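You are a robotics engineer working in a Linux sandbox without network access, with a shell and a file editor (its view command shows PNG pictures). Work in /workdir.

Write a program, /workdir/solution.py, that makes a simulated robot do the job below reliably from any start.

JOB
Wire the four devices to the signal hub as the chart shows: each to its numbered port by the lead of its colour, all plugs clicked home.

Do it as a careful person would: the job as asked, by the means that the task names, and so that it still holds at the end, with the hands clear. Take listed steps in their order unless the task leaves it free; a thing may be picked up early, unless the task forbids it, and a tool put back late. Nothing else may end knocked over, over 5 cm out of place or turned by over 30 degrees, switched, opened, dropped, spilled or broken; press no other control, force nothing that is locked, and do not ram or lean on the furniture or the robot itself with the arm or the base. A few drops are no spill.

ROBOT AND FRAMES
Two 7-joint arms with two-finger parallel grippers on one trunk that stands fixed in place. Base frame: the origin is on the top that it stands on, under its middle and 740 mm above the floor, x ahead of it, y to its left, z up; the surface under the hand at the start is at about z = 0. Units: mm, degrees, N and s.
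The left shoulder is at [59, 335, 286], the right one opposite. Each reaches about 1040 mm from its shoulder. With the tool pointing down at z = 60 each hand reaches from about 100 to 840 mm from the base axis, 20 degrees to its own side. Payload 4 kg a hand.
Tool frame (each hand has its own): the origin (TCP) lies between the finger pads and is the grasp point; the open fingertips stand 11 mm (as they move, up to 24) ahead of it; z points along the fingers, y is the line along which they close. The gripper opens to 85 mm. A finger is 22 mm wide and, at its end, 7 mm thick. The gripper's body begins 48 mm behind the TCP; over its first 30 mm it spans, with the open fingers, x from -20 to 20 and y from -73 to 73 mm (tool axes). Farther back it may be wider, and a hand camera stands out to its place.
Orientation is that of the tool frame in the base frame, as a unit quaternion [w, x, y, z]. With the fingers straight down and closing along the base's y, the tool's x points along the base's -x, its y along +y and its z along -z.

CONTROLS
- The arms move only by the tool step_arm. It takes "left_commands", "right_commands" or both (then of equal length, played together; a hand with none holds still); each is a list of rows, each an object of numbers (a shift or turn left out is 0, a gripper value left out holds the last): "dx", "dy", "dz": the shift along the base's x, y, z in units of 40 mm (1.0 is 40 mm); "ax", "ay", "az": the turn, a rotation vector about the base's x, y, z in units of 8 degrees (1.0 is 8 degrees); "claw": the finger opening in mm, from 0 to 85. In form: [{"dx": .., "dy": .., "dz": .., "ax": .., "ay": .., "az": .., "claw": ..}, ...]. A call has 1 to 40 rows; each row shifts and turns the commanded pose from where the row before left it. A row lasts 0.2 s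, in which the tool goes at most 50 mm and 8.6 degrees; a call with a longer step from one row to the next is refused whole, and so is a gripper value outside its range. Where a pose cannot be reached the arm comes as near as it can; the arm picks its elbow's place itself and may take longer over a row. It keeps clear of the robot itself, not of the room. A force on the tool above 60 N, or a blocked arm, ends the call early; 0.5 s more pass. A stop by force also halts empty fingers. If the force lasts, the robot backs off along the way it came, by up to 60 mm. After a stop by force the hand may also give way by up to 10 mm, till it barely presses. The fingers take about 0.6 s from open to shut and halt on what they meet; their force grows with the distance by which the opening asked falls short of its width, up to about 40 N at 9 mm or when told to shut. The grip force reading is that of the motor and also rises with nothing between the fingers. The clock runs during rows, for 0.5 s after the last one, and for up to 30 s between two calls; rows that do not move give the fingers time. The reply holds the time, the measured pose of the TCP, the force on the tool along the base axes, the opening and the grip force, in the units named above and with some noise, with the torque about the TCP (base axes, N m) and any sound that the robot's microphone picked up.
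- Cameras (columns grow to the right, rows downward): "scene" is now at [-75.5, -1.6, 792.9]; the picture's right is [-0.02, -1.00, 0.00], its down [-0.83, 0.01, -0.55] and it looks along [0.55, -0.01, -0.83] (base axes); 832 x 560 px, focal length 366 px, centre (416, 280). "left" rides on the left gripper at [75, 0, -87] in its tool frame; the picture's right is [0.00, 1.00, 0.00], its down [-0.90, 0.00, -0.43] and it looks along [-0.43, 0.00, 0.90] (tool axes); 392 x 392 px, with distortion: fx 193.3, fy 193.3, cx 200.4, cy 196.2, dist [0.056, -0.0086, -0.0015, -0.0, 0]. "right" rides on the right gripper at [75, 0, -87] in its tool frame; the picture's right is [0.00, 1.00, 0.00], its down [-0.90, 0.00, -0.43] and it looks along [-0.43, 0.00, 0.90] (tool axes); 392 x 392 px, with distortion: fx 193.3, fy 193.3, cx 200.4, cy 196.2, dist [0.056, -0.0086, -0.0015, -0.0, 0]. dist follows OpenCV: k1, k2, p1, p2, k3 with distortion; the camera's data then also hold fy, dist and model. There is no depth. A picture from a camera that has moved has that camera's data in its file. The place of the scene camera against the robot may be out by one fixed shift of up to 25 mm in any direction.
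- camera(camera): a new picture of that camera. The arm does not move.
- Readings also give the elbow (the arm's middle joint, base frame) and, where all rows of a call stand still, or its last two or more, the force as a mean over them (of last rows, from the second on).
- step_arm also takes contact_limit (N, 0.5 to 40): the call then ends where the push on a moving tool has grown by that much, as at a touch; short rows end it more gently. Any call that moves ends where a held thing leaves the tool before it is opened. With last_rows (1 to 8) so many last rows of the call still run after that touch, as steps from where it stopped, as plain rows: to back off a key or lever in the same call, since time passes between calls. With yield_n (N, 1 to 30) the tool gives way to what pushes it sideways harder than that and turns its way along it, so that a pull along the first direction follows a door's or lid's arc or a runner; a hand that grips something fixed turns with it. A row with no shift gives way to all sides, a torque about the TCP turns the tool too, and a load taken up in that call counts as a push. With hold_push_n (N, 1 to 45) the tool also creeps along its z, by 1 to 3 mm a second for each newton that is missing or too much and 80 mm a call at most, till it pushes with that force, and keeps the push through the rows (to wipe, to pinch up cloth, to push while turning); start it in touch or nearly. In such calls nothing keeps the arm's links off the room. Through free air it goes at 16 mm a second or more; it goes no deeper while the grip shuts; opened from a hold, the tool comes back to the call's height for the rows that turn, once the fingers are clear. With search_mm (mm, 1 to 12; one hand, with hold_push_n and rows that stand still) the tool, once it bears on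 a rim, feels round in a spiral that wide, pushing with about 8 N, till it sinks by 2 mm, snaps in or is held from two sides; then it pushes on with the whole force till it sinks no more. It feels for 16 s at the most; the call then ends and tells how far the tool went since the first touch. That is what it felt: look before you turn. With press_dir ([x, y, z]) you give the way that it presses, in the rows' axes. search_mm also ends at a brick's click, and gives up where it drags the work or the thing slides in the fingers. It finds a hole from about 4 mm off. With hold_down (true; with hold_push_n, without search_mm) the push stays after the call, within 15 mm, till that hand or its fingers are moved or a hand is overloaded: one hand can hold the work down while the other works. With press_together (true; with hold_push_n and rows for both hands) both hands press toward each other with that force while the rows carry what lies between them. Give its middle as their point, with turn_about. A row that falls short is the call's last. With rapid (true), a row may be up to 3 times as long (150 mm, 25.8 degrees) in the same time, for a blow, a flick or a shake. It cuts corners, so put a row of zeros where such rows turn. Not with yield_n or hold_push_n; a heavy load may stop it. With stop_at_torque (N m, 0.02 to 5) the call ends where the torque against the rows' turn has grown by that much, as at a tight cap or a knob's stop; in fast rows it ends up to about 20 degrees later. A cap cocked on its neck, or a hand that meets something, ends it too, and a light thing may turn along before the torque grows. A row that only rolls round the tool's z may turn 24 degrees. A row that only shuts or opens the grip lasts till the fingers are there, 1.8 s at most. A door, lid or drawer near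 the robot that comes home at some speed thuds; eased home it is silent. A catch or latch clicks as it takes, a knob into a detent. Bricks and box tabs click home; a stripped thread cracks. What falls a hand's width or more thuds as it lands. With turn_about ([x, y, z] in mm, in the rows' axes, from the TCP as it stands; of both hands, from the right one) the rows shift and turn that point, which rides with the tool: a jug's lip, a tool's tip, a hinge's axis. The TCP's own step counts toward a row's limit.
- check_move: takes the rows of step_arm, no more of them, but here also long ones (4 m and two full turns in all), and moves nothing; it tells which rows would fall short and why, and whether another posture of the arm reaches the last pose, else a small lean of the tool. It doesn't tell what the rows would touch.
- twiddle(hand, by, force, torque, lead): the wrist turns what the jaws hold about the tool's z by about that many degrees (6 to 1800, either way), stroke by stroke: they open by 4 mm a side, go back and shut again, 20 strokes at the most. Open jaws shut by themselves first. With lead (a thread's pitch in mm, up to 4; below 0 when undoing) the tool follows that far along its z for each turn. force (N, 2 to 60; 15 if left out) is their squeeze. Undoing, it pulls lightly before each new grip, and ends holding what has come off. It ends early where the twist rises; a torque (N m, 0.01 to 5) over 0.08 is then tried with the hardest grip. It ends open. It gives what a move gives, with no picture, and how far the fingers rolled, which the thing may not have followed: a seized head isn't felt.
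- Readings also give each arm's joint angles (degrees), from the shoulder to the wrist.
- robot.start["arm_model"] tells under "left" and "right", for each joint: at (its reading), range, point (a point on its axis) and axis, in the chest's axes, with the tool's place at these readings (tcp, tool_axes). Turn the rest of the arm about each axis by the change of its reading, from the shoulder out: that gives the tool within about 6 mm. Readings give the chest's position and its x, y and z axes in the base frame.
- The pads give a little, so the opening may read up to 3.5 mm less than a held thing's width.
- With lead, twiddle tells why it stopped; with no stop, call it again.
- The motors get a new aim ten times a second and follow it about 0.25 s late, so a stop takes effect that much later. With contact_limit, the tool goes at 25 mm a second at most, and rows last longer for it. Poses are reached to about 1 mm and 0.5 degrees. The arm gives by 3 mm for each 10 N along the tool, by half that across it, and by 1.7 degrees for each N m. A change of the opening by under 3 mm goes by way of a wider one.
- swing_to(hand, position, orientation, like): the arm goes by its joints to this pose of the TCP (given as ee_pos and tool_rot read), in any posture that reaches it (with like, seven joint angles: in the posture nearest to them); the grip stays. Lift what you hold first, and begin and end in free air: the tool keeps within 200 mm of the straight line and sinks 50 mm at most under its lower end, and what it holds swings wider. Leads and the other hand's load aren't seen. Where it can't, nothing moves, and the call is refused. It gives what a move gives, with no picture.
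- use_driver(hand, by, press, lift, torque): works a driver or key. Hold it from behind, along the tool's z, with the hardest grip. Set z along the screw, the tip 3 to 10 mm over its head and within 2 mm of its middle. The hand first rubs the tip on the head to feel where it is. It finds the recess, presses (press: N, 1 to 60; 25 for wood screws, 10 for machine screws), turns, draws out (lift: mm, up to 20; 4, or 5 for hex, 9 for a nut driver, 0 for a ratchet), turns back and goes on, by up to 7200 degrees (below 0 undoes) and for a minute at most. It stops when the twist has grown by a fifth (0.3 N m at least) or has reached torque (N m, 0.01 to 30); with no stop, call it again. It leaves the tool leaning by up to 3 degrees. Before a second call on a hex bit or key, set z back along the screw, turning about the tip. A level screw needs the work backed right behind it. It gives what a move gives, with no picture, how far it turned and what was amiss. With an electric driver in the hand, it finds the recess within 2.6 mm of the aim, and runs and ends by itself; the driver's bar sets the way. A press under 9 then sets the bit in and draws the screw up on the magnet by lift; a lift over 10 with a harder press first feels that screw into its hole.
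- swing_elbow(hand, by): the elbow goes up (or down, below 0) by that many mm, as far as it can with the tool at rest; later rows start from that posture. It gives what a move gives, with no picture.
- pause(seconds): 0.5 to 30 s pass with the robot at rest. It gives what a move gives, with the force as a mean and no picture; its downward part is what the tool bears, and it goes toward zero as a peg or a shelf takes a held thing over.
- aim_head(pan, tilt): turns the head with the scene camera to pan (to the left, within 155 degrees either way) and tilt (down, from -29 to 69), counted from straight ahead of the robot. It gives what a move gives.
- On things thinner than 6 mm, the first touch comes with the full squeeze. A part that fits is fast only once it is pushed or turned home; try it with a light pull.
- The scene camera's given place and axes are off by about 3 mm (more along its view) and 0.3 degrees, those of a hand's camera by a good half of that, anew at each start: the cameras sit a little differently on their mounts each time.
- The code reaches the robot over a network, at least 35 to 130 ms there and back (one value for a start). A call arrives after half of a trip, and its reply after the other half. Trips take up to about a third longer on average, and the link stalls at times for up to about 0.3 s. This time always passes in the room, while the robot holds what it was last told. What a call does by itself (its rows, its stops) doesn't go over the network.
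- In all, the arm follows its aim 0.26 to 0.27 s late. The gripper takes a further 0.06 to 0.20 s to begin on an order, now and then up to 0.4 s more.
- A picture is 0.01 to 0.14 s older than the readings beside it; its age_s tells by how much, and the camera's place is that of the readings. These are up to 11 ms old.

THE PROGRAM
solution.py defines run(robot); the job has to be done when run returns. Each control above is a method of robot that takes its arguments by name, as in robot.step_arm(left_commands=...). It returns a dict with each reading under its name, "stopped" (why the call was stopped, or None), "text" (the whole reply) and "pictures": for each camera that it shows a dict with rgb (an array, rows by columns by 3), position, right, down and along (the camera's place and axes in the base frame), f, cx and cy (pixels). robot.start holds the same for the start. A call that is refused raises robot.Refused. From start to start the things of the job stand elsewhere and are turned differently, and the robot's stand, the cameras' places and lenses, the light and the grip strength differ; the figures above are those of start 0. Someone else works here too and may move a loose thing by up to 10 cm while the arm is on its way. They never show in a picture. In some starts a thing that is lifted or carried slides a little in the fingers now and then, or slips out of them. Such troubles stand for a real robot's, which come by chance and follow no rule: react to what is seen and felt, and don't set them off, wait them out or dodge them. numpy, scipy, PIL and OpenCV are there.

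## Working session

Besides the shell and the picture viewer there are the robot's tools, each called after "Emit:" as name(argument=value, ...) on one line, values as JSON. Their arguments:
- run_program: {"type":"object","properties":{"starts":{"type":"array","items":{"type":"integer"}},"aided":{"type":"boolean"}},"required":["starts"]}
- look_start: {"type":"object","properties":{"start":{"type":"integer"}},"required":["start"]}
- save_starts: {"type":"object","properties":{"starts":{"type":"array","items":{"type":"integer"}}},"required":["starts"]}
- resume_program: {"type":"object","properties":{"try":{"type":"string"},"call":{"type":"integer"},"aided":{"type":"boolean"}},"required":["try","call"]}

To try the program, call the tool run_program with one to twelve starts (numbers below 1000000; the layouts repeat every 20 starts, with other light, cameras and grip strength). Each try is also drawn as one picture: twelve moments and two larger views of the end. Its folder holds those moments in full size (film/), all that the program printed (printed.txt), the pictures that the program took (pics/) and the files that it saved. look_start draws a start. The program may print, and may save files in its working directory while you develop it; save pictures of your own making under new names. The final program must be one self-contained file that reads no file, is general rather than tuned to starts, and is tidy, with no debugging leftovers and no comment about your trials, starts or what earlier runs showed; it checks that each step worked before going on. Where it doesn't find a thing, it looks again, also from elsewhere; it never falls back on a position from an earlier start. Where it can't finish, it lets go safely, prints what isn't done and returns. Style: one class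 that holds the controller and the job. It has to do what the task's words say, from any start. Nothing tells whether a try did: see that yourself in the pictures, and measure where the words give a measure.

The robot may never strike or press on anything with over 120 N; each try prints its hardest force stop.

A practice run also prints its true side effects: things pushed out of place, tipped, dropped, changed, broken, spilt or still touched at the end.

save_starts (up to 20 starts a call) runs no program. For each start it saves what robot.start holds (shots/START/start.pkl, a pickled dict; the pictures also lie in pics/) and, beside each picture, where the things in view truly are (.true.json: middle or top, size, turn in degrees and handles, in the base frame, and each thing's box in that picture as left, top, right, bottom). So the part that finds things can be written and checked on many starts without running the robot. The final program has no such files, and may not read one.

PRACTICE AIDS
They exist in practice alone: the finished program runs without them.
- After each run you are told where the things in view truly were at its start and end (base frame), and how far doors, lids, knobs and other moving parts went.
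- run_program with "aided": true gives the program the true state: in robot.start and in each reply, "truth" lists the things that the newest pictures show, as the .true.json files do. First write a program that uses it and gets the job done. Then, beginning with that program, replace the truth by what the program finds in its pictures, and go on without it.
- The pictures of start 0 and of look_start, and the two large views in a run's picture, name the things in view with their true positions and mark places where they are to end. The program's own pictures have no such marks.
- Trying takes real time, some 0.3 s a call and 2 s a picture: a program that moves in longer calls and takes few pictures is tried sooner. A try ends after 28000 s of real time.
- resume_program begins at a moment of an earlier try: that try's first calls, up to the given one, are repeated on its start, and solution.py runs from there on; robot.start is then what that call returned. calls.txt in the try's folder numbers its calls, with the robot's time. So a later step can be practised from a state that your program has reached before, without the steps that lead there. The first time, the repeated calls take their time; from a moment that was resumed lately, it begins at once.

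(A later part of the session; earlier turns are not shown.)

```bash
cd /workdir/dev && cat p5_plan.py
```

```text
    # ------------------------------------------------------------------ planning a pick

    @staticmethod
    def hand_shape(opening):
        """Points on the outside of a hand and its camera, in the tool frame."""
        half = opening / 2
        sections = [(FINGERTIP, 11, half + 7), (12, 11, half + 8), (0, 11, half + 10), (-12, 12, half + 13),
                    (-19, 14, half + 25), (-26, 14, half + 33), (-40, 14, half + 38), (-55, 20, 61),
                    (-70, 20, 67), (-85, 20, 56)]
        points = [(a * x, b * y, z) for z, x, y in sections for a in (-1, 0, 1) for b in (-1, -0.7, 0.7, 1)]
        points += [(radius * np.cos(a), radius * np.sin(a), z) for a in np.radians(np.arange(0, 360, 30))
                   for z, radius in ((-80, 38), (-110, 39), (-140, 42), (-170, 47), (-210, 47))]
        points += itertools.product((58, 92), (-17, 17), (-78, -115))
        points += itertools.product((45, 75), (-45, 0, 45), (-150, -180))
        return np.array(points, float)

    def clearance(self, poses, opening, plugs=()):
        """How far the hand, in any of the poses, keeps from the fixtures and from these plugs."""
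        shape = self.hand_shape(opening)
        points = np.vstack([shape @ tool_axes(pose).T + pose.p for pose in poses])
        local = self.local(points)
        boxes = [((-80, -self.widths[0][1], 0), (0, self.widths[0][1], 90))]
        for u, half in self.widths[1:]:
            boxes += [((-80, u - half, 0), (0, u + half, 138)), ((-55, u - 23, 0), (-8, u + 23, 225))]
        gaps = []
        for low, high in boxes:
            outside = np.maximum(low - local, local - high)
            gaps.append((np.linalg.norm(np.maximum(outside, 0), axis=1) + np.minimum(outside.max(1), 0)).min())
        for plug in plugs:
            along = np.clip((points - plug.p) @ plug.axis, -12, 26)
            gaps.append(np.linalg.norm(points - plug.p - along[:, None] * plug.axis, axis=1).min() - PLUG_RADIUS)
        return min(gaps)

    def swept_clearance(self, hand, poses, opening):
        return self.clearance(self.route(hand, poses), opening)

    def in_socket(self, colour, socket):
        return Plug(colour, self.sockets[socket] + SEATED_N * heading(self.yaw), -heading(self.yaw))

    def seated_plugs(self):
        return [self.in_socket(colour, socket) for socket, colour in self.seated.items()]

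    @staticmethod
    def in_tool(plug, pose):
        axes = tool_axes(pose)
        return plug._replace(p=(plug.p - pose.p) @ axes, axis=plug.axis @ axes)

    @staticmethod
    def in_base(held, pose):
        axes = tool_axes(pose)
        return held._replace(p=pose.p + axes @ held.p, axis=axes @ held.axis)

    @staticmethod
    def grasp_pose(plug, lean=20, roll=0, opening=32, along=0, skew=0):
        """The pose with the plug's axis as deep between the pads as the table allows, and that depth."""
        pose = Pose(plug.p + along * plug.axis, bearing(-plug.axis) + skew, lean, roll)
        axes = tool_axes(pose)
        corner = 11 * abs(axes[2, 0]) + (opening / 2 + 7) * abs(axes[2, 1])
        depth = min((pose.p[2] - 1.3 - corner) / -axes[2, 2], 9.0)
        return pose._replace(p=pose.p - (FINGERTIP - depth) * axes[:, 2]), depth

    def gripped(self, plug, pose):
        """The plug in the tool's frame, once the closing pads have centred it and turned it into line."""
        yaw = pose.yaw + 180 * (plug.axis @ heading(pose.yaw) < 0)
        held = self.in_tool(plug._replace(axis=pointing(yaw, pitch_of(plug.axis))), pose)
        return held._replace(p=held.p * [1, 0, 1], axis=unit(held.axis * [1, 0, 1]))

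    @staticmethod
    def holding_at(held, goal, back=0.0, up=0.0):
        """The pose that has the held plug at goal, or so far back along its axis and up from there."""
        sense = np.sign(held.axis[0])
        pose = Pose(goal.p - back * goal.axis + up * UP, bearing(sense * goal.axis), -sense * pitch_of(held.axis))
        return pose._replace(p=pose.p - tool_axes(pose) @ held.p)

    def carry_way(self, grasp, held, goal, socket):
        """The poses from a grasp to a place in front of the socket or, with none, just above goal.

        The plug first comes out from under the sockets, and far enough for the hand to turn.
        """
        def at_least(pose, n):
            return pose._replace(p=pose.p + max(n - self.local(pose.p)[0], 0) * heading(self.yaw))
        drawn = self.backed_off(grasp, 19)
        if socket is None:
            return [drawn, self.holding_at(held, goal, 0, 19)]
        over = self.holding_at(held, goal, 36, CARRY_Z - SOCKET_Z)
        lifted = at_least(drawn, 85 + 0.8 * max(abs(wrap(grasp.yaw - self.yaw)) - 90, 0))
        return [drawn, at_least(drawn, 75), self.raised(lifted._replace(roll=0.0), over.p[2]), over,
                self.holding_at(held, goal, 24)]

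    @staticmethod
    def cables_in_way(pics, colour, pose, opening):
        """How much of the fingers' way down the lead of this colour may take up, and how much the others."""
        if not pics:
            return 0.0, 0.0
        x, y, z = np.meshgrid(np.arange(-11, 12, 2.0), np.linspace(-1, 1, 23) * (opening / 2 + 7),
                              FINGERTIP - np.arange(0, 64, 2.5), indexing="ij")
        points = (np.stack([x, y, z], -1) @ tool_axes(pose).T + pose.p).reshape(-1, z.shape[2], 3)
        beside = (abs(y) > 13).reshape(points.shape[:2]) & (points[..., 2] < 9)
        sights = np.array([sample(pic, pic["open"], points) for pic in pics]) > 0.5
        shown = np.array([sample(pic, np.dstack(list(pic["colours"].values())), points) for pic in pics])
        taken = np.where(sights[..., None], shown, 1.0).min(0) * sights.any(0)[..., None]
        own = list(HUES).index(colour)
        return (taken[..., own] * beside).mean(0).max(), np.delete(taken, own, 2).max(2).mean(0).max()

    def grasps(self, plug, for_socket):
        """The ways to grasp a plug as (cost, pose, opening), the plainest first."""
        leans = (20, 14, 27, 34, 40) + (() if for_socket else (5,))
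        styles = [(roll, opening, along, 0) for roll in (0, 7, -7, 14, -14) for opening in (32, 25)
                  for along in (0, -5, 6)]
        styles += [(roll, 25 + abs(skew) / 2, 2, skew) for roll in (0, 7, -7) for skew in (15, -15, 30, -30, 45, -45)]
        options = []
        for lean, (roll, opening, along, skew), flip in itertools.product(leans, styles, (0, 180)[:2 - for_socket]):
            pose, depth = self.grasp_pose(plug, lean, roll, opening, along, skew + flip)
            if depth > 0.5 - 3.0 * np.sin(np.radians(lean)):
                options.append((abs(lean - 20) / 10 + abs(roll) / 6 + max(32 - opening, 0) / 14 + abs(along) / 8
                                + abs(skew) / 15 + flip / 180, pose, opening))
        return sorted(options, key=lambda option: option[0])

    def plan_pick(self, plug, goals, socket, others, pics, hands=HANDS):
        """The best way to take a plug to one of the goals, given as (cost, goal) from the best on; or None.

        Another lead between the fingers would be dragged along: that matters less on a short way.
        """
        others = others + self.seated_plugs()
        best, limit = None, np.inf
        for cost, pose, opening in self.grasps(plug, socket is not None):
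            if cost + goals[0][0] >= limit:
                break
            gap = self.clearance([self.backed_off(pose, back) for back in (0, 15, 40, 70)], opening, others)
            cost += max(7 - gap, 0) ** 2 / 10
            if gap < 0 or cost + goals[0][0] >= limit:
                continue
            own, strange = self.cables_in_way(pics, plug.colour, pose, opening)
            cost += 25 * own + (25 if socket is None else 90) * strange
            held = self.gripped(plug, pose)
            for (extra, goal), hand in itertools.product(goals, hands):
                home = self.holding_at(held, goal)
                total = cost + extra + 0.7 * (hand != self.hand) + 10 * (abs(self.turn_between(hand, pose, home)) > 180)
                if total >= limit or self.clearance([home], 30) < 2:
                    continue
                way = [pose, *self.carry_way(pose, held, goal, socket), home]
                room = self.room(hand, [self.backed_off(pose, 70), *way])
                total += max(14 - room, 0) / 4
                if room > 0 and total < limit and self.swept_clearance(hand, way, 16) > 0:
                    best, limit = Pick(total, hand, pose, opening, plug, goal, socket), total
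        return best

    # ------------------------------------------------------------------ choosing what to do next

    def u_of(self, socket):
        return self.local(self.sockets[socket])[1]

    def overhang(self, sockets, point):
        """From 0 to 1: how much a lead that is plugged into these one or two sockets will hang over a point."""
        low, high = min(map(self.u_of, sockets)), max(map(self.u_of, sockets))
        apex = (75 + np.sqrt(max((CABLE_LENGTH - 80) ** 2 - (high - low) ** 2, 0)) / 2, (low + high) / 2)
        corners = np.array([(20, low), (75, low), apex, (75, high), (20, high)])
        arch = np.vstack([np.linspace(a, b, 20) for a, b in zip(corners, corners[1:])])
        place = self.local(point)[:2]
        near = np.exp(-(np.linalg.norm(arch - place, axis=1).min() / 38) ** 2)
        return max(near, 0.25 * (low < place[1] < high and place[0] < apex[0]))

    def exposure(self, plug):
        """How much the other leads that have one end in will hang over a plug, once they have both."""
        return sum(self.overhang(ends, plug.p) for colour, ends in self.wiring.items()
                   if colour != plug.colour and (ends[0] in self.seated) != (ends[1] in self.seated))

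    def choices(self, plug, others):
        """The sockets for a loose plug as (drawback, socket), the one that leaves no loop in the lead first.

        A lead had best go into its device first, and not be strung over plugs that are still to be taken,
        nor across their way to their own devices.
        """
        device, port = self.wiring[plug.colour]
        strangers = [other for other in others if other.colour != plug.colour]
        outbound = [(self.local(other.p)[1], self.u_of(self.wiring[other.colour][0])) for other in strangers
                    if not any(end in self.seated for end in self.wiring[other.colour])]
        options = []
        for socket, other_end in ((device, port), (port, device)):
            strung = [socket, other_end] if other_end in self.seated else [socket]
            drawback = (8 * sum(self.overhang(strung, other.p) for other in strangers)
                        + 2.5 * sum(min(way) < self.u_of(socket) < max(way) for way in outbound))
            if other_end not in self.seated:
                drawback += 1 + (300 - abs(self.u_of(device))) / 60 + 7 * (socket == port)
            span = self.u_of(other_end) - self.u_of(socket)
            looped = any(np.cross(plug.axis, mate.p - plug.p)[2] * span > 0
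                         for mate in others if mate.colour == plug.colour)
            if socket not in self.seated:
                options.append((looped, drawback + looped * abs(span) / 16, socket))
        return [option[1:] for option in sorted(options)]

    def better_spots(self, plug, socket, others, pics, trouble):
        """Places nearby from which a plug gets to its socket with much less trouble, as (cost, spot), the best first."""
        anchors = [self.sockets[end] for end in self.wiring[plug.colour] if end in self.seated]
        spots = []
        for distance, way, turn in itertools.product((35, 60, 95), range(0, 360, 45), (0, 35, -35, 70, -70)):
            spot = Plug(plug.colour, np.append((plug.p + distance * heading(self.yaw + way))[:2], PLUG_RADIUS),
                        heading(bearing(plug.axis) + turn))
            n, u, _ = self.local(spot.p)
            if not (75 < n < 230 and abs(u) < 330) or any(np.linalg.norm(spot.p - end) > 320 for end in anchors):
                continue
            pose, _ = self.grasp_pose(spot)
            home = self.holding_at(self.gripped(spot, pose), self.in_socket(plug.colour, socket))
            room = max(min(self.posture(hand, step)[0] for step in (self.raised(pose, 120), home)) for hand in HANDS)
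            gap = self.clearance([pose], 40, others + self.seated_plugs())
            cost = max(10 - room, 0) / 2 + max(12 - gap, 0) / 2 + 8 * self.exposure(spot)
            if cost < trouble - 3:
                cost += 60 * self.cables_in_way(pics, plug.colour, pose, 44)[1]
            if cost < trouble - 3:
                effort = distance / 60 + abs(turn) / 100 + abs(wrap(pose.yaw - self.yaw)) / 120
                spots.append(((cost + effort) / 2, spot))
        return sorted(spots, key=lambda option: option[0])[:20]

    def misses_of(self, plug):
        return sum(miss.colour == plug.colour and np.linalg.norm(miss.p - plug.p) < 15 for miss in self.misses)

    def next_pick(self, plugs, pics):
        """The best thing to do next: a plug into a socket, or to a better place on the table; or None."""
        picks = []
        for plug in plugs:
            if self.misses_of(plug) > 2:
                continue
            others = [other for other in plugs if other is not plug]
            doubt = 10 * max(0.8 - plug.match, 0) + 2.0 * self.misses_of(plug)
            choices = self.choices(plug, others)
            direct = [self.plan_pick(plug, [(0, self.in_socket(plug.colour, socket))], socket, others, pics)
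                      for _, socket in choices]
            picks += [pick._replace(cost=pick.cost + drawback + doubt)
                      for pick, (drawback, _) in zip(direct, choices) if pick]
            trouble = (direct[0].cost if direct[0] else 20) + 8 * self.exposure(plug) + 3 * self.misses_of(plug)
            spots = self.better_spots(plug, choices[0][1], others, pics, trouble) if trouble > 6 else []
            aside = spots and self.plan_pick(plug, spots, None, others, pics)
            dbg('   option', plug.colour, np.round(self.local(plug.p)), [(s, round(float(d), 1), p and round(float(p.cost), 1)) for (d, s), p in zip(choices, direct)], 'trouble', round(trouble, 1), len(spots), aside and round(aside.cost, 1))
            if aside:
                picks.append(aside._replace(cost=aside.cost + doubt + 3.0 + 3.0 * self.shifts[plug.colour]))
        return min(picks, key=lambda pick: pick.cost, default=None)

    def cable_grasp(self, colour, plugs, pics):
        """The hand and pose that take a lead by cable that lies on the table, near its loose plug; or None."""
        def share(points):
            sights = np.array([sample(pic, pic["open"], points) > 0.5 for pic in pics])
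            values = np.array([sample(pic, pic["colours"][colour], points) for pic in pics])
            return (values * sights).sum(0) / np.maximum(sights.sum(0), 2)
        grid = plane_grid(self.bench(145, 0, CABLE_RADIUS), heading(self.yaw + 90), heading(self.yaw), 840, 250, 1.0)
        ridge = cv2.GaussianBlur(share(grid), (0, 0), 1.5)
        own = [plug.p for plug in plugs if plug.colour == colour]
        plugs = plugs + self.seated_plugs()
        yaws = np.arange(0, 180, 6)
        rays = np.array([np.outer(np.arange(-14, 15, 2), heading(yaw)) for yaw in yaws])
        options = []
        for point in grid[(ridge == cv2.dilate(ridge, disc(4))) & (ridge > 0.4)]:
            support = share(point + rays).mean(1)
            if support.max() < 0.5 or any(np.linalg.norm(point - plug.p) < 38 for plug in plugs):
                continue
            far = min([np.linalg.norm(point - place) for place in own] or [self.local(point)[0]])
            for flip, lean in itertools.product((0, 180), (0, 10)):
                pose = Pose(point, yaws[support.argmax()] + flip, lean)
                pose = self.backed_off(pose, FINGERTIP - CABLE_RADIUS + 11 * np.sin(np.radians(lean)))
                gap = self.clearance([pose, self.backed_off(pose, 40)], 24, plugs)
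                cost = (far / 30 + lean / 10 + 3 * (1 - support.max())
                        + 25 * sum(self.cables_in_way(pics, colour, pose, 24)))
                options += [(cost + 0.7 * (hand != self.hand), hand, pose) for hand in HANDS
                            if gap > 3 and self.room(hand, [self.raised(pose, 170), pose]) > 8]
        return min(options, key=lambda option: option[0])[1:] if options else None
```

```bash
cd /workdir/dev && cat p6_job.py
```

```text
    # ------------------------------------------------------------------ handling a plug

    def holding(self):
        return 13.5 < self.gap() < 18.5

    def nudge(self, shift, limit):
        """Shift the hand till it meets a force of limit. True if it did meet that."""
        now = self.measured()
        self.move(now._replace(p=now.p + shift), stride=4, contact_limit=limit)
        return bool(self.state["stopped"])

    def put_down(self, n=65):
        """Lower whatever the hand holds onto the table, at least n in front of the sockets."""
        if 0.8 < self.gap() < 20:
            now = self.measured()
            if self.local(now.p)[0] < n:
                self.nudge((n + 5 - self.local(now.p)[0]) * heading(self.yaw), 5)
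            lowest = (self.hand_shape(self.gap()) @ tool_axes(now).T + now.p)[:, 2].min()
            self.nudge((2.5 - lowest) * UP, 4)

    def withdraw(self):
        """Let go and draw the hand back along its fingers, gently at first, in case a cable hangs on it."""
        if self.gap() < 24:
            self.grip(28)
        if self.measured().p[2] < 110:
            self.move(self.backed_off(self.measured(), 30), contact_limit=10)
            self.move(self.backed_off(self.measured(), 30), self.raised(self.backed_off(self.measured(), 40), 170))

    def approach(self, hand, pose, opening):
        """Bring the open hand to 70 mm short of a grasp."""
        near = self.backed_off(pose, 70)
        return self.go(hand, self.raised(near, 170), near, claw=opening + 14)

    def grasp(self, pick):
        """Go down around a plug and shut the fingers. Returns the plug in the tool's frame, or None."""
        above = self.backed_off(pick.pose, 28)
        self.move(self.backed_off(pick.pose, 55), above, claw=pick.opening)
        self.settle(above)
        self.move(pick.pose, contact_limit=8)
        dbg('arrival', round(self.off(pick.pose), 1))
        if self.off(pick.pose) > 4:
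            return None
        self.grip(0)
        return self.gripped(pick.plug, self.measured()) if self.holding() else None

    def look_again(self, pick, others, pics):
        """The pick, planned anew with a close picture; None if the plug is no longer there."""
        pic = self.analyse(self.picture())
        plug = self.fit_level([pic], self.fit_level([pic], pick.plug))
        if plug.match < 0.5 or np.linalg.norm(plug.p - pick.plug.p) > 12:
            dbg('gone', round(plug.match, 2), np.round(plug.p - pick.plug.p, 1))
            return None
        plug = self.fit_level([pic], self.fit_lie(pics + [pic], plug))
        dbg('refit', round(plug.match, 2), np.round(plug.p - pick.plug.p, 1), round(pitch_of(plug.axis)), vs_truth(plug, self.robot.truth))
        return self.plan_pick(plug, [(0, pick.goal)], pick.socket, others, pics + [pic], [self.hand])

    def unshifted(self, held):
        """Whether a picture shows the held plug still where the fingers took it."""
        edge = self.front_edge(self.analyse(self.picture(), close_up=True), self.in_base(held, self.measured()))
        dbg('held', np.round(held.p, 1), round(pitch_of(held.axis), 1), 'edge', edge, 'truth', held_truth(self, held))
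        return edge is not None and abs(edge) < min(5 + 2 * self.setbacks[held.colour], 9)

    def tip_depth(self, held, goal):
        """How deep the held plug's tip is in the socket that goal sits in."""
        return (self.in_base(held, self.measured()).p - goal.p) @ goal.axis + TIP - SEATED_N

    def push_home(self, goal):
        """Push the held plug, whose tip is in its socket, till it clicks; if it binds, rock it a little."""
        if not self.clicked:
            self.nudge(40 * goal.axis, 20)
        for tilt in (4, 4, 4, -16, -4):
            if self.clicked or not self.holding():
                break
            ax, ay, _ = map(float, heading(self.yaw + 90) * tilt / 8 / 4)
            self.send([{"ax": ax, "ay": ay}] * 4 + [{}], hold_push_n=22, press_dir=goal.axis.tolist(),
                      turn_about=(goal.p + SEATED_N * goal.axis - self.measured().p).tolist())
            dbg('rock', tilt, self.clicked)

    def plug_in(self, held, goal):
        """Put the held plug into the socket before it. True if it went in."""
        self.settle(self.holding_at(held, goal, 18))
        self.clicked = False
        self.nudge(26 * goal.axis, 6)
        dbg('touch depth', round(self.tip_depth(held, goal), 1))
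        if self.holding() and not self.clicked and self.tip_depth(held, goal) < 5:
            self.send([{}] * 5, hold_push_n=20, search_mm=6, press_dir=goal.axis.tolist())
            dbg('search', round(self.tip_depth(held, goal), 1))
        if not self.clicked and not (self.holding() and self.tip_depth(held, goal) > 5):
            return False
        self.push_home(goal)
        dbg('end depth', round(self.tip_depth(held, goal), 1), self.clicked)
        self.in_doubt |= not self.clicked
        return True

    def handle(self, pick, others, pics):
        """Carry out a pick. True if the plug got where it was to go; if not, it is laid on the table."""
        pick = self.approach(pick.hand, pick.pose, pick.opening) and self.look_again(pick, others, pics)
        dbg('replan', pick and (round(pick.cost, 1), pick.pose.lean, pick.pose.roll, pick.opening))
        held = pick and self.grasp(pick)
        if not held:
            return False
        way = self.carry_way(self.measured(), held, pick.goal, pick.socket)
        arrived = self.move(*way, contact_limit=min(7 + 3 * self.setbacks[held.colour], 16)) and self.holding()
        if pick.socket is None:
            self.shifts[held.colour] += 1
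            self.put_down()
            return arrived
        if arrived and self.unshifted(held) and self.plug_in(held, pick.goal):
            self.seated[pick.socket] = held.colour
            return True
        self.setbacks[held.colour] += 1
        self.put_down(100)
        return False

    def press_in(self, plug, socket):
        """Take hold of a plug that stands out of its socket and push it home."""
        self.presses[socket] += 1
        goal = self.in_socket(plug.colour, socket)
        pick = self.plan_pick(plug, [(0, goal)], socket, [], [])
        dbg('PRESS', plug.colour, socket, pick and pick[:4])
        if pick and self.approach(pick.hand, pick.pose, pick.opening):
            self.clicked = False
            if self.grasp(pick):
                self.push_home(goal)
            self.withdraw()

    def drag_lead(self, colour, plugs, pics):
        """Draw a lead, whose plug can't be taken or seen, by its cable away from the row."""
        found = self.cable_grasp(colour, plugs, pics)
        dbg('DRAG', colour, found and (found[0], np.round(self.local(found[1].p)), found[1][1:]))
        if found is None or not self.approach(*found, 24):
            return
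        pose = found[1]
        self.move(self.backed_off(pose, 25), claw=24)
        self.move(self.backed_off(pose, -1), stride=4, contact_limit=3)
        self.grip(0)
        if 0.8 < self.gap() < 6:
            n, u, _ = self.local(pose.p)
            aside = 40 * (-1) ** self.shifts[colour] * -np.sign(u)
            shift = np.clip(210 - n, -40, 80) * heading(self.yaw) + aside * heading(self.yaw + 90)
            if not self.nudge(30 * UP, 5):
                self.nudge(shift, 5)
            self.put_down()
        self.shifts[colour] += 1
        self.misses = [miss for miss in self.misses if miss.colour != colour]
        self.withdraw()

    # ------------------------------------------------------------------ the job

    def open_colours(self):
        return [colour for colour, ends in self.wiring.items() if not all(end in self.seated for end in ends)]

    def find_work(self):
        """Look over the table, from elsewhere too if need be. Returns a pick or None, the plugs and the pictures."""
        pics = []
        for attempt in range(3):
            pics += self.look_over_table(attempt)
            plugs = self.loose_plugs(pics)
            for p in plugs: dbg('  plug', p.colour, np.round(self.local(p.p)), round(wrap(bearing(p.axis) - self.yaw)), round(pitch_of(p.axis)), round(p.match, 2), vs_truth(p, self.robot.truths))
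            pick = self.next_pick(plugs, pics)
            if pick:
                dbg('PICK', pick.plug.colour, np.round(self.local(pick.plug.p)), 'to', pick.socket, np.round(self.local(pick.goal.p)), round(pick.cost, 1), pick.hand, pick.pose.lean, pick.pose.roll, pick.opening)
                break
        return pick, plugs, pics

    def inspect(self, attempt):
        """Check all sockets by eye, and push home the plugs that stand out. True if that changed anything."""
        before = dict(self.seated)
        proud = [(plug, socket) for plug, socket in self.check_sockets(attempt) if self.presses[socket] < 4]
        for plug, socket in proud:
            self.press_in(plug, socket)
        self.in_doubt = bool(proud)
        return self.in_doubt or self.seated != before

    def wire(self):
        """Work till the pictures show every plug home in its socket."""
        checks = itertools.count()
        for _ in range(45):
            if self.in_doubt or not self.open_colours():
                self.inspect(next(checks))
                if not self.open_colours():
                    return
                continue
            pick, plugs, pics = self.find_work()
            if pick:
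                if not self.handle(pick, [plug for plug in plugs if plug is not pick.plug], pics):
                    dbg('MISS')
                    self.misses.append(pick.plug)
                self.withdraw()
            elif sum(self.shifts.values()) > 16:
                break
            elif not self.inspect(next(checks)):
                self.drag_lead(min(self.open_colours(), key=self.shifts.__getitem__), plugs, pics)
        raise Unfinished("the plugs could not all be put in")

    def clear_hands(self):
        """Put down whatever the hand holds, and park it."""
        if self.hand and self.origin is not None:
            self.put_down()
            self.withdraw()
        self.park()

    def run(self):
        try:
            for self.hand in HANDS:
                self.park()
            self.spot_row()
            self.find_hub()
            self.read_chart(self.survey())
            dbg(self.local(np.array(self.sockets)).T, self.widths, self.wiring)
            self.wire()
            print("All four devices are wired as the chart shows.")
        except (Unfinished, self.robot.Refused) as trouble:
            print(f"Not done: {trouble}. Leads not yet wired: {', '.join(self.open_colours() or HUES)}.")
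        self.clear_hands()
```

```bash
cd /workdir/dev && cat p4_plugs.py
```

```text
    # ------------------------------------------------------------------ finding plugs

    def analyse(self, pic, close_up=False):
        """The picture with how much each pixel has each lead's colour, and with the pixels that count.

        The fixtures, two of which have a lead's colour, don't count, except behind a plug in the hand.
        """
        rgb = pic["rgb"].astype(np.float32) + 1.0
        patch = plane_grid(self.bench(130, 0, 0), heading(self.yaw + 90), heading(self.yaw), 900, 240, 6.0)
        table = sample(pic, rgb, patch).reshape(-1, 3)
        table = table[(table.min(1) > 50) & (table.min(1) > 0.6 * table.max(1))]
        white = np.median(table, 0) if len(table) > 30 else np.array([162.0, 150.0, 132.0])
        balanced = rgb / white.astype(np.float32)
        hue, saturation, value = cv2.split(cv2.cvtColor(balanced, cv2.COLOR_RGB2HSV))
        pale, dark = (0.3, 0.04) if close_up else (0.15, 0.14)
        strength = np.clip((saturation - pale) / 0.33, 0, 1) * np.clip((value - dark) / (0.6 * dark), 0, 1)
        colours = {name: strength * np.clip((30 - abs(wrap(hue - own))) / 8, 0, 1) for name, own in HUES.items()}
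        hidden = np.zeros(hue.shape, np.uint8)
        for u, half in [] if close_up else self.widths:
            corners = project(pic, np.array([self.bench(n, u + side * (half + 1), z) for n in (0.5, -30, -70)
                                             for side in (-1, 0, 1) for z in (0, 40, 84)]))
            corners = corners[~np.isnan(corners[:, 0])]
            if len(corners) > 2:
                cv2.fillConvexPoly(hidden, cv2.convexHull(np.round(corners).astype(np.int32)), 1)
        return dict(pic, balanced=balanced, colours=colours,
                    open=((hidden == 0) & (value > 1.15 * dark)).astype(np.float32))

    @staticmethod
    def fit_plug(pics, plug, moves, spreads):
        """Shift and turn a plug till its outline fits the pictures.

        moves gives the plug for a vector of numbers, and spreads the size that each is likely to have.
        """
        views = []
        for pic in pics:
            centre = project(pic, plug.p)
            scale = pic["f"] / max((plug.p - pic["position"]) @ pic["along"], 40.0)
            if not (0 < centre[0] < 392 and 0 < centre[1] < 392):
                continue
            low, high = np.clip([centre - 35 * scale, centre + 35 * scale], 0, 391).astype(int)
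            pixels = np.mgrid[low[0]:high[0] + 1, low[1]:high[1] + 1].reshape(2, -1).T
            near = np.min([outline_distance(pic, plug, piece, pixels) for piece in (BODY, BOOT, COLLAR)], 0)
            pixels = pixels[near < 5 * scale + 1.5]
            at = (pixels[:, 1], pixels[:, 0])
            others = np.max([image[at] for name, image in pic["colours"].items() if name != plug.colour], 0)
            if pic["open"][at].mean() > 0.45:
                views.append((pic, pixels, pic["colours"][plug.colour][at],
                              pic["open"][at] * (1 - 0.8 * others), scale))
        if not views:
            return plug._replace(match=0.0)

        def drawn(pic, pixels, trial, bleed):
            def cover(*pieces):
                distance = np.min([outline_distance(pic, trial, piece, pixels) for piece in pieces], 0)
                return np.clip(0.5 + (bleed - distance) / 1.8, 0, 1)
            if (pic["position"] - trial.p) @ trial.axis > BODY[1][0]:
                return np.minimum(cover(BODY, BOOT, STUB), np.clip(1 + bleed / 0.9 - cover(COLLAR), 0, 1))
            return cover(BODY, BOOT, STUB)

        def misfit(values):
            trial = moves(values[:-1])
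            return np.concatenate([(drawn(pic, pixels, trial, values[-1]) - seen) * weight * 2.5 / max(scale, 1.0)
                                   for pic, pixels, seen, weight, scale in views] + [values / spreads])

        def slopes(values):
            here = misfit(values)
            return np.column_stack([(misfit(values + 0.15 * one) - here) / 0.15 for one in np.eye(len(values))])

        spreads = np.append(spreads, 2.0)   # the last number is how far the colour bleeds past the outline
        values = least_squares(misfit, np.zeros(len(spreads)), slopes, x_scale=spreads, max_nfev=12, xtol=3e-3).x
        plug = moves(values[:-1])
        shared = either = 0.0
        for pic, pixels, seen, weight, _ in views:
            model = drawn(pic, pixels, plug, np.clip(values[-1], -0.7, 1.0))
            shared += (np.minimum(model, seen) * weight).sum()
            either += (np.maximum(model, seen) * weight).sum() + 0.3 * (model * (1 - weight)).sum()
        return plug._replace(match=shared / max(either, 1.0))

    def fit_level(self, pics, plug):
        """Fit a plug's place and heading; its height and pitch stay."""
        def moves(v):
            return plug._replace(p=plug.p + [v[0], v[1], 0],
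                                 axis=pointing(bearing(plug.axis) + v[2], pitch_of(plug.axis)))
        return self.fit_plug(pics, plug, moves, [8.0, 8.0, 25.0])

    def fit_resting(self, pics, plug):
        """Fit a plug whose nose is on the table, while the cable may hold its tail up."""
        def moves(v):
            dip = np.radians(v[3] - pitch_of(plug.axis))
            z = max(place * np.sin(dip) + radius * np.cos(dip) for place, radius in (COLLAR[1], NOSE[1]))
            return plug._replace(p=np.append(plug.p[:2] + v[:2], z),
                                 axis=pointing(bearing(plug.axis) + v[2], -np.degrees(dip)))
        return self.fit_plug(pics, plug, moves, [8.0, 8.0, 25.0, 15.0])

    def fit_free(self, pics, plug):
        def moves(v):
            return plug._replace(p=plug.p + v[:3],
                                 axis=pointing(bearing(plug.axis) + v[3], pitch_of(plug.axis) + v[4]))
        return self.fit_plug(pics, plug, moves, [8.0, 8.0, 4.0, 25.0, 8.0])

    @staticmethod
    def front_edge(pic, plug):
        """How far ahead of its place in plug the picture shows the body's front edge; None if it shows no body."""
        side = unit(np.cross(pic["position"] - plug.p, plug.axis))
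        strip = plane_grid(plug.p + 7.2 * np.cross(plug.axis, side), side, -plug.axis, 16, 48, 0.25)

        def profile(image):
            without_gloss = cv2.morphologyEx(sample(pic, image, strip), cv2.MORPH_CLOSE, np.ones((1, 33)))
            return without_gloss[:, 22:43].mean(1) > 0.5
        own = profile(pic["colours"][plug.colour])
        labels, count = ndimage.label(profile(np.max(list(pic["colours"].values()), 0)))
        for k in range(1, count + 1):
            run = np.flatnonzero((labels == k) & own)
            if len(run) > 55:
                chroma = np.ptp(sample(pic, pic["balanced"], strip)[:, 22:43].mean(1), axis=1)
                rise = ndimage.gaussian_filter1d(chroma, 3, order=1)
                first = max(run[0] - 14, 0)
                return 24 - (first + rise[first:run[0] + 7].argmax()) / 4 - BODY[1][0]
        return None

    @staticmethod
    def guess_plugs(pic, colour, middle):
        """The likeliest ways in which a plug may lie about middle."""
        image = pic["colours"][colour] * pic["open"]
        yaws = np.arange(0, 360, 10)
        # Along the axis the body, the boot and the cable have the colour; beside and ahead there is none.
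        probes = np.array([(-9, 0, 1), (9, 0, 1), (-9, 5, 0.5), (-9, -5, 0.5), (9, 5, 0.5), (9, -5, 0.5),
                           (-16, 0, 1), (-20, 0, 1), (-25, 0, 0.7), (19, 0, -1), (25, 0, -1),
                           (0, 13, -0.4), (0, -13, -0.4), (-20, 9, -0.4), (-20, -9, -0.4)])
        shifts = plane_grid(np.array([1.0, 1, 0]), heading(0), heading(90), 10, 10, 2.0).reshape(-1, 3)
        scores = np.array([sample(pic, image, middle + shifts[:, None] + probes[:, :1] * heading(yaw)
                                  + probes[:, 1:2] * heading(yaw + 90)) @ probes[:, 2] for yaw in yaws])
        best = scores.max(1)
        first = best.argmax()
        second = np.where(abs(wrap(yaws - yaws[first])) > 60, best, -99).argmax()
        return [Plug(colour, middle + shifts[scores[k].argmax()], heading(yaws[k]))
                for k in (first, second) if best[k] > best[first] - 1.5]

    def thick_spots(self, pic, colour):
        """Places on the table where a picture shows more of a colour than a cable's width."""
        grid = plane_grid(self.bench(150, 0, PLUG_RADIUS), heading(self.yaw + 90), heading(self.yaw), 1100, 440, 1.0)
        mask = (sample(pic, pic["colours"][colour] * pic["open"], grid) > 0.5).astype(np.uint8)
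        mask = cv2.morphologyEx(cv2.morphologyEx(mask, cv2.MORPH_CLOSE, disc(1)), cv2.MORPH_OPEN, disc(5))
        labels, count = ndimage.label(mask)
        parts = [grid[labels == k] for k in range(1, count + 1)]
        spots = [part.mean(0) for part in parts if 90 < len(part) < 1600]
        return [spot for spot in spots if (abs(project(pic, spot) - 196) < 188).all()]

    def fit_lie(self, pics, plug):
        """The plainest lie of a plug that the pictures bear out: flat, with its tail up, or off the table."""
        low = self.fit_resting(pics, self.fit_resting(pics, plug))
        if pitch_of(low.axis) > -4:
            low = self.fit_level(pics, Plug(low.colour, np.append(low.p[:2], PLUG_RADIUS), heading(bearing(low.axis))))
        free = self.fit_free(pics, plug) if low.match < 0.85 else low
        return free if free.match > low.match + 0.05 and free.p[2] > PLUG_RADIUS else low

    def fit_loose(self, pics, pic, colour, spot):
        """The plug that pic shows at spot; the other pictures tell how far along that sight line it is."""
        guesses = [self.fit_level([pic], guess) for guess in self.guess_plugs(pic, colour, spot)]
        seen = max(guesses, key=lambda plug: plug.match)
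        flat = self.fit_level(pics, seen)
        if flat.match > 0.85 or seen.match < 0.5:
            return flat
        line = seen.p - pic["position"]
        points = seen.p + np.arange(0, 70, 2.0)[:, None, None] * line / line[2]
        body = points + np.arange(-9, 10, 3.0)[:, None] * seen.axis
        agreement = sum(sample(view, view["colours"][colour] * view["open"], body).mean(1) for view in pics)
        best = np.argmax(ndimage.uniform_filter1d(agreement, 7) - 0.004 * np.arange(len(points)))
        return max(flat, self.fit_lie(pics, seen._replace(p=points[best, 0])), key=lambda plug: plug.match)

    def loose_plugs(self, pics):
        """The plugs that the pictures show lying loose."""
        plugs = []
        for colour in self.wiring:
            seated = [plug for plug in self.seated_plugs() if plug.colour == colour]
            found = []
            for pic in pics if len(seated) < 2 else []:
                for spot in self.thick_spots(pic, colour):
                    known = seated + [plug for plug in found if plug.match > 0.8]
                    if all(outline_distance(pic, plug, BODY, project(pic, [spot]))[0] > 2 for plug in known):
                        found.append(self.fit_loose(pics, pic, colour, spot))
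            kept = []
            for plug in sorted(found, key=lambda plug: -plug.match):
                if plug.match > 0.5 and all(np.linalg.norm(plug.p - other.p) > 13 for other in kept + seated):
                    kept.append(plug)
            plugs += kept[:2 - len(seated)]
        return plugs

    def look_over_table(self, attempt):
        """Three pictures of the table from above; each attempt takes them from other places."""
        n, spread, turn = ((120, 150, 0), (70, 220, 20), (170, 90, -20))[attempt % 3]
        side = 1 if self.hand and self.local(self.measured().p)[1] > 0 else -1
        pics = [self.look_from([self.view_pose(self.bench(n, u, 0), self.yaw + turn + more, lean + less, distance, 10)
                                for more in (0, 25, -25, 45, -45) for less in (0, -10, 10)])
                for u, lean, distance in ((side * spread, 3, 290), (0, 17, 330), (-side * spread, 3, 290))]
        return [self.analyse(pic) for pic in pics if pic is not None]

    def check_sockets(self, attempt):
        """Look at all sockets from above and note which hold their plug. Returns the plugs that stand out."""
        turn = (0, 20, -20)[attempt % 3]
        places = [self.u_of(socket) for socket in range(8)]
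        middles = [np.mean([u for u in places if np.sign(round(u / 200)) == side]) for side in (-1, 0, 1)]
        if self.hand and self.local(self.measured().p)[1] > 0:
            middles.reverse()
        pics = [self.look_from([self.view_pose(self.bench(SEATED_N, u, SOCKET_Z), self.yaw + turn + more, 0, 300, 15)
                                for more in (0, 30, -30)]) for u in middles]
        pics = [self.analyse(pic, close_up=True) for pic in pics if pic is not None]
        proud = []
        for colour, ends in self.wiring.items() if pics else []:
            for socket in ends:
                home = self.in_socket(colour, socket)
                edge = self.front_edge(min(pics, key=lambda pic: np.linalg.norm(pic["position"] - home.p)), home)
                dbg('   socket', socket, colour, edge)
                self.seated.pop(socket, None)
                if edge is not None and (-2.4 if self.presses[socket] else -1.8) < edge < 5:
                    self.seated[socket] = colour
                elif edge is not None and -13 < edge < 0:
                    proud.append((home._replace(p=home.p + edge * home.axis), socket))
        return proud
```

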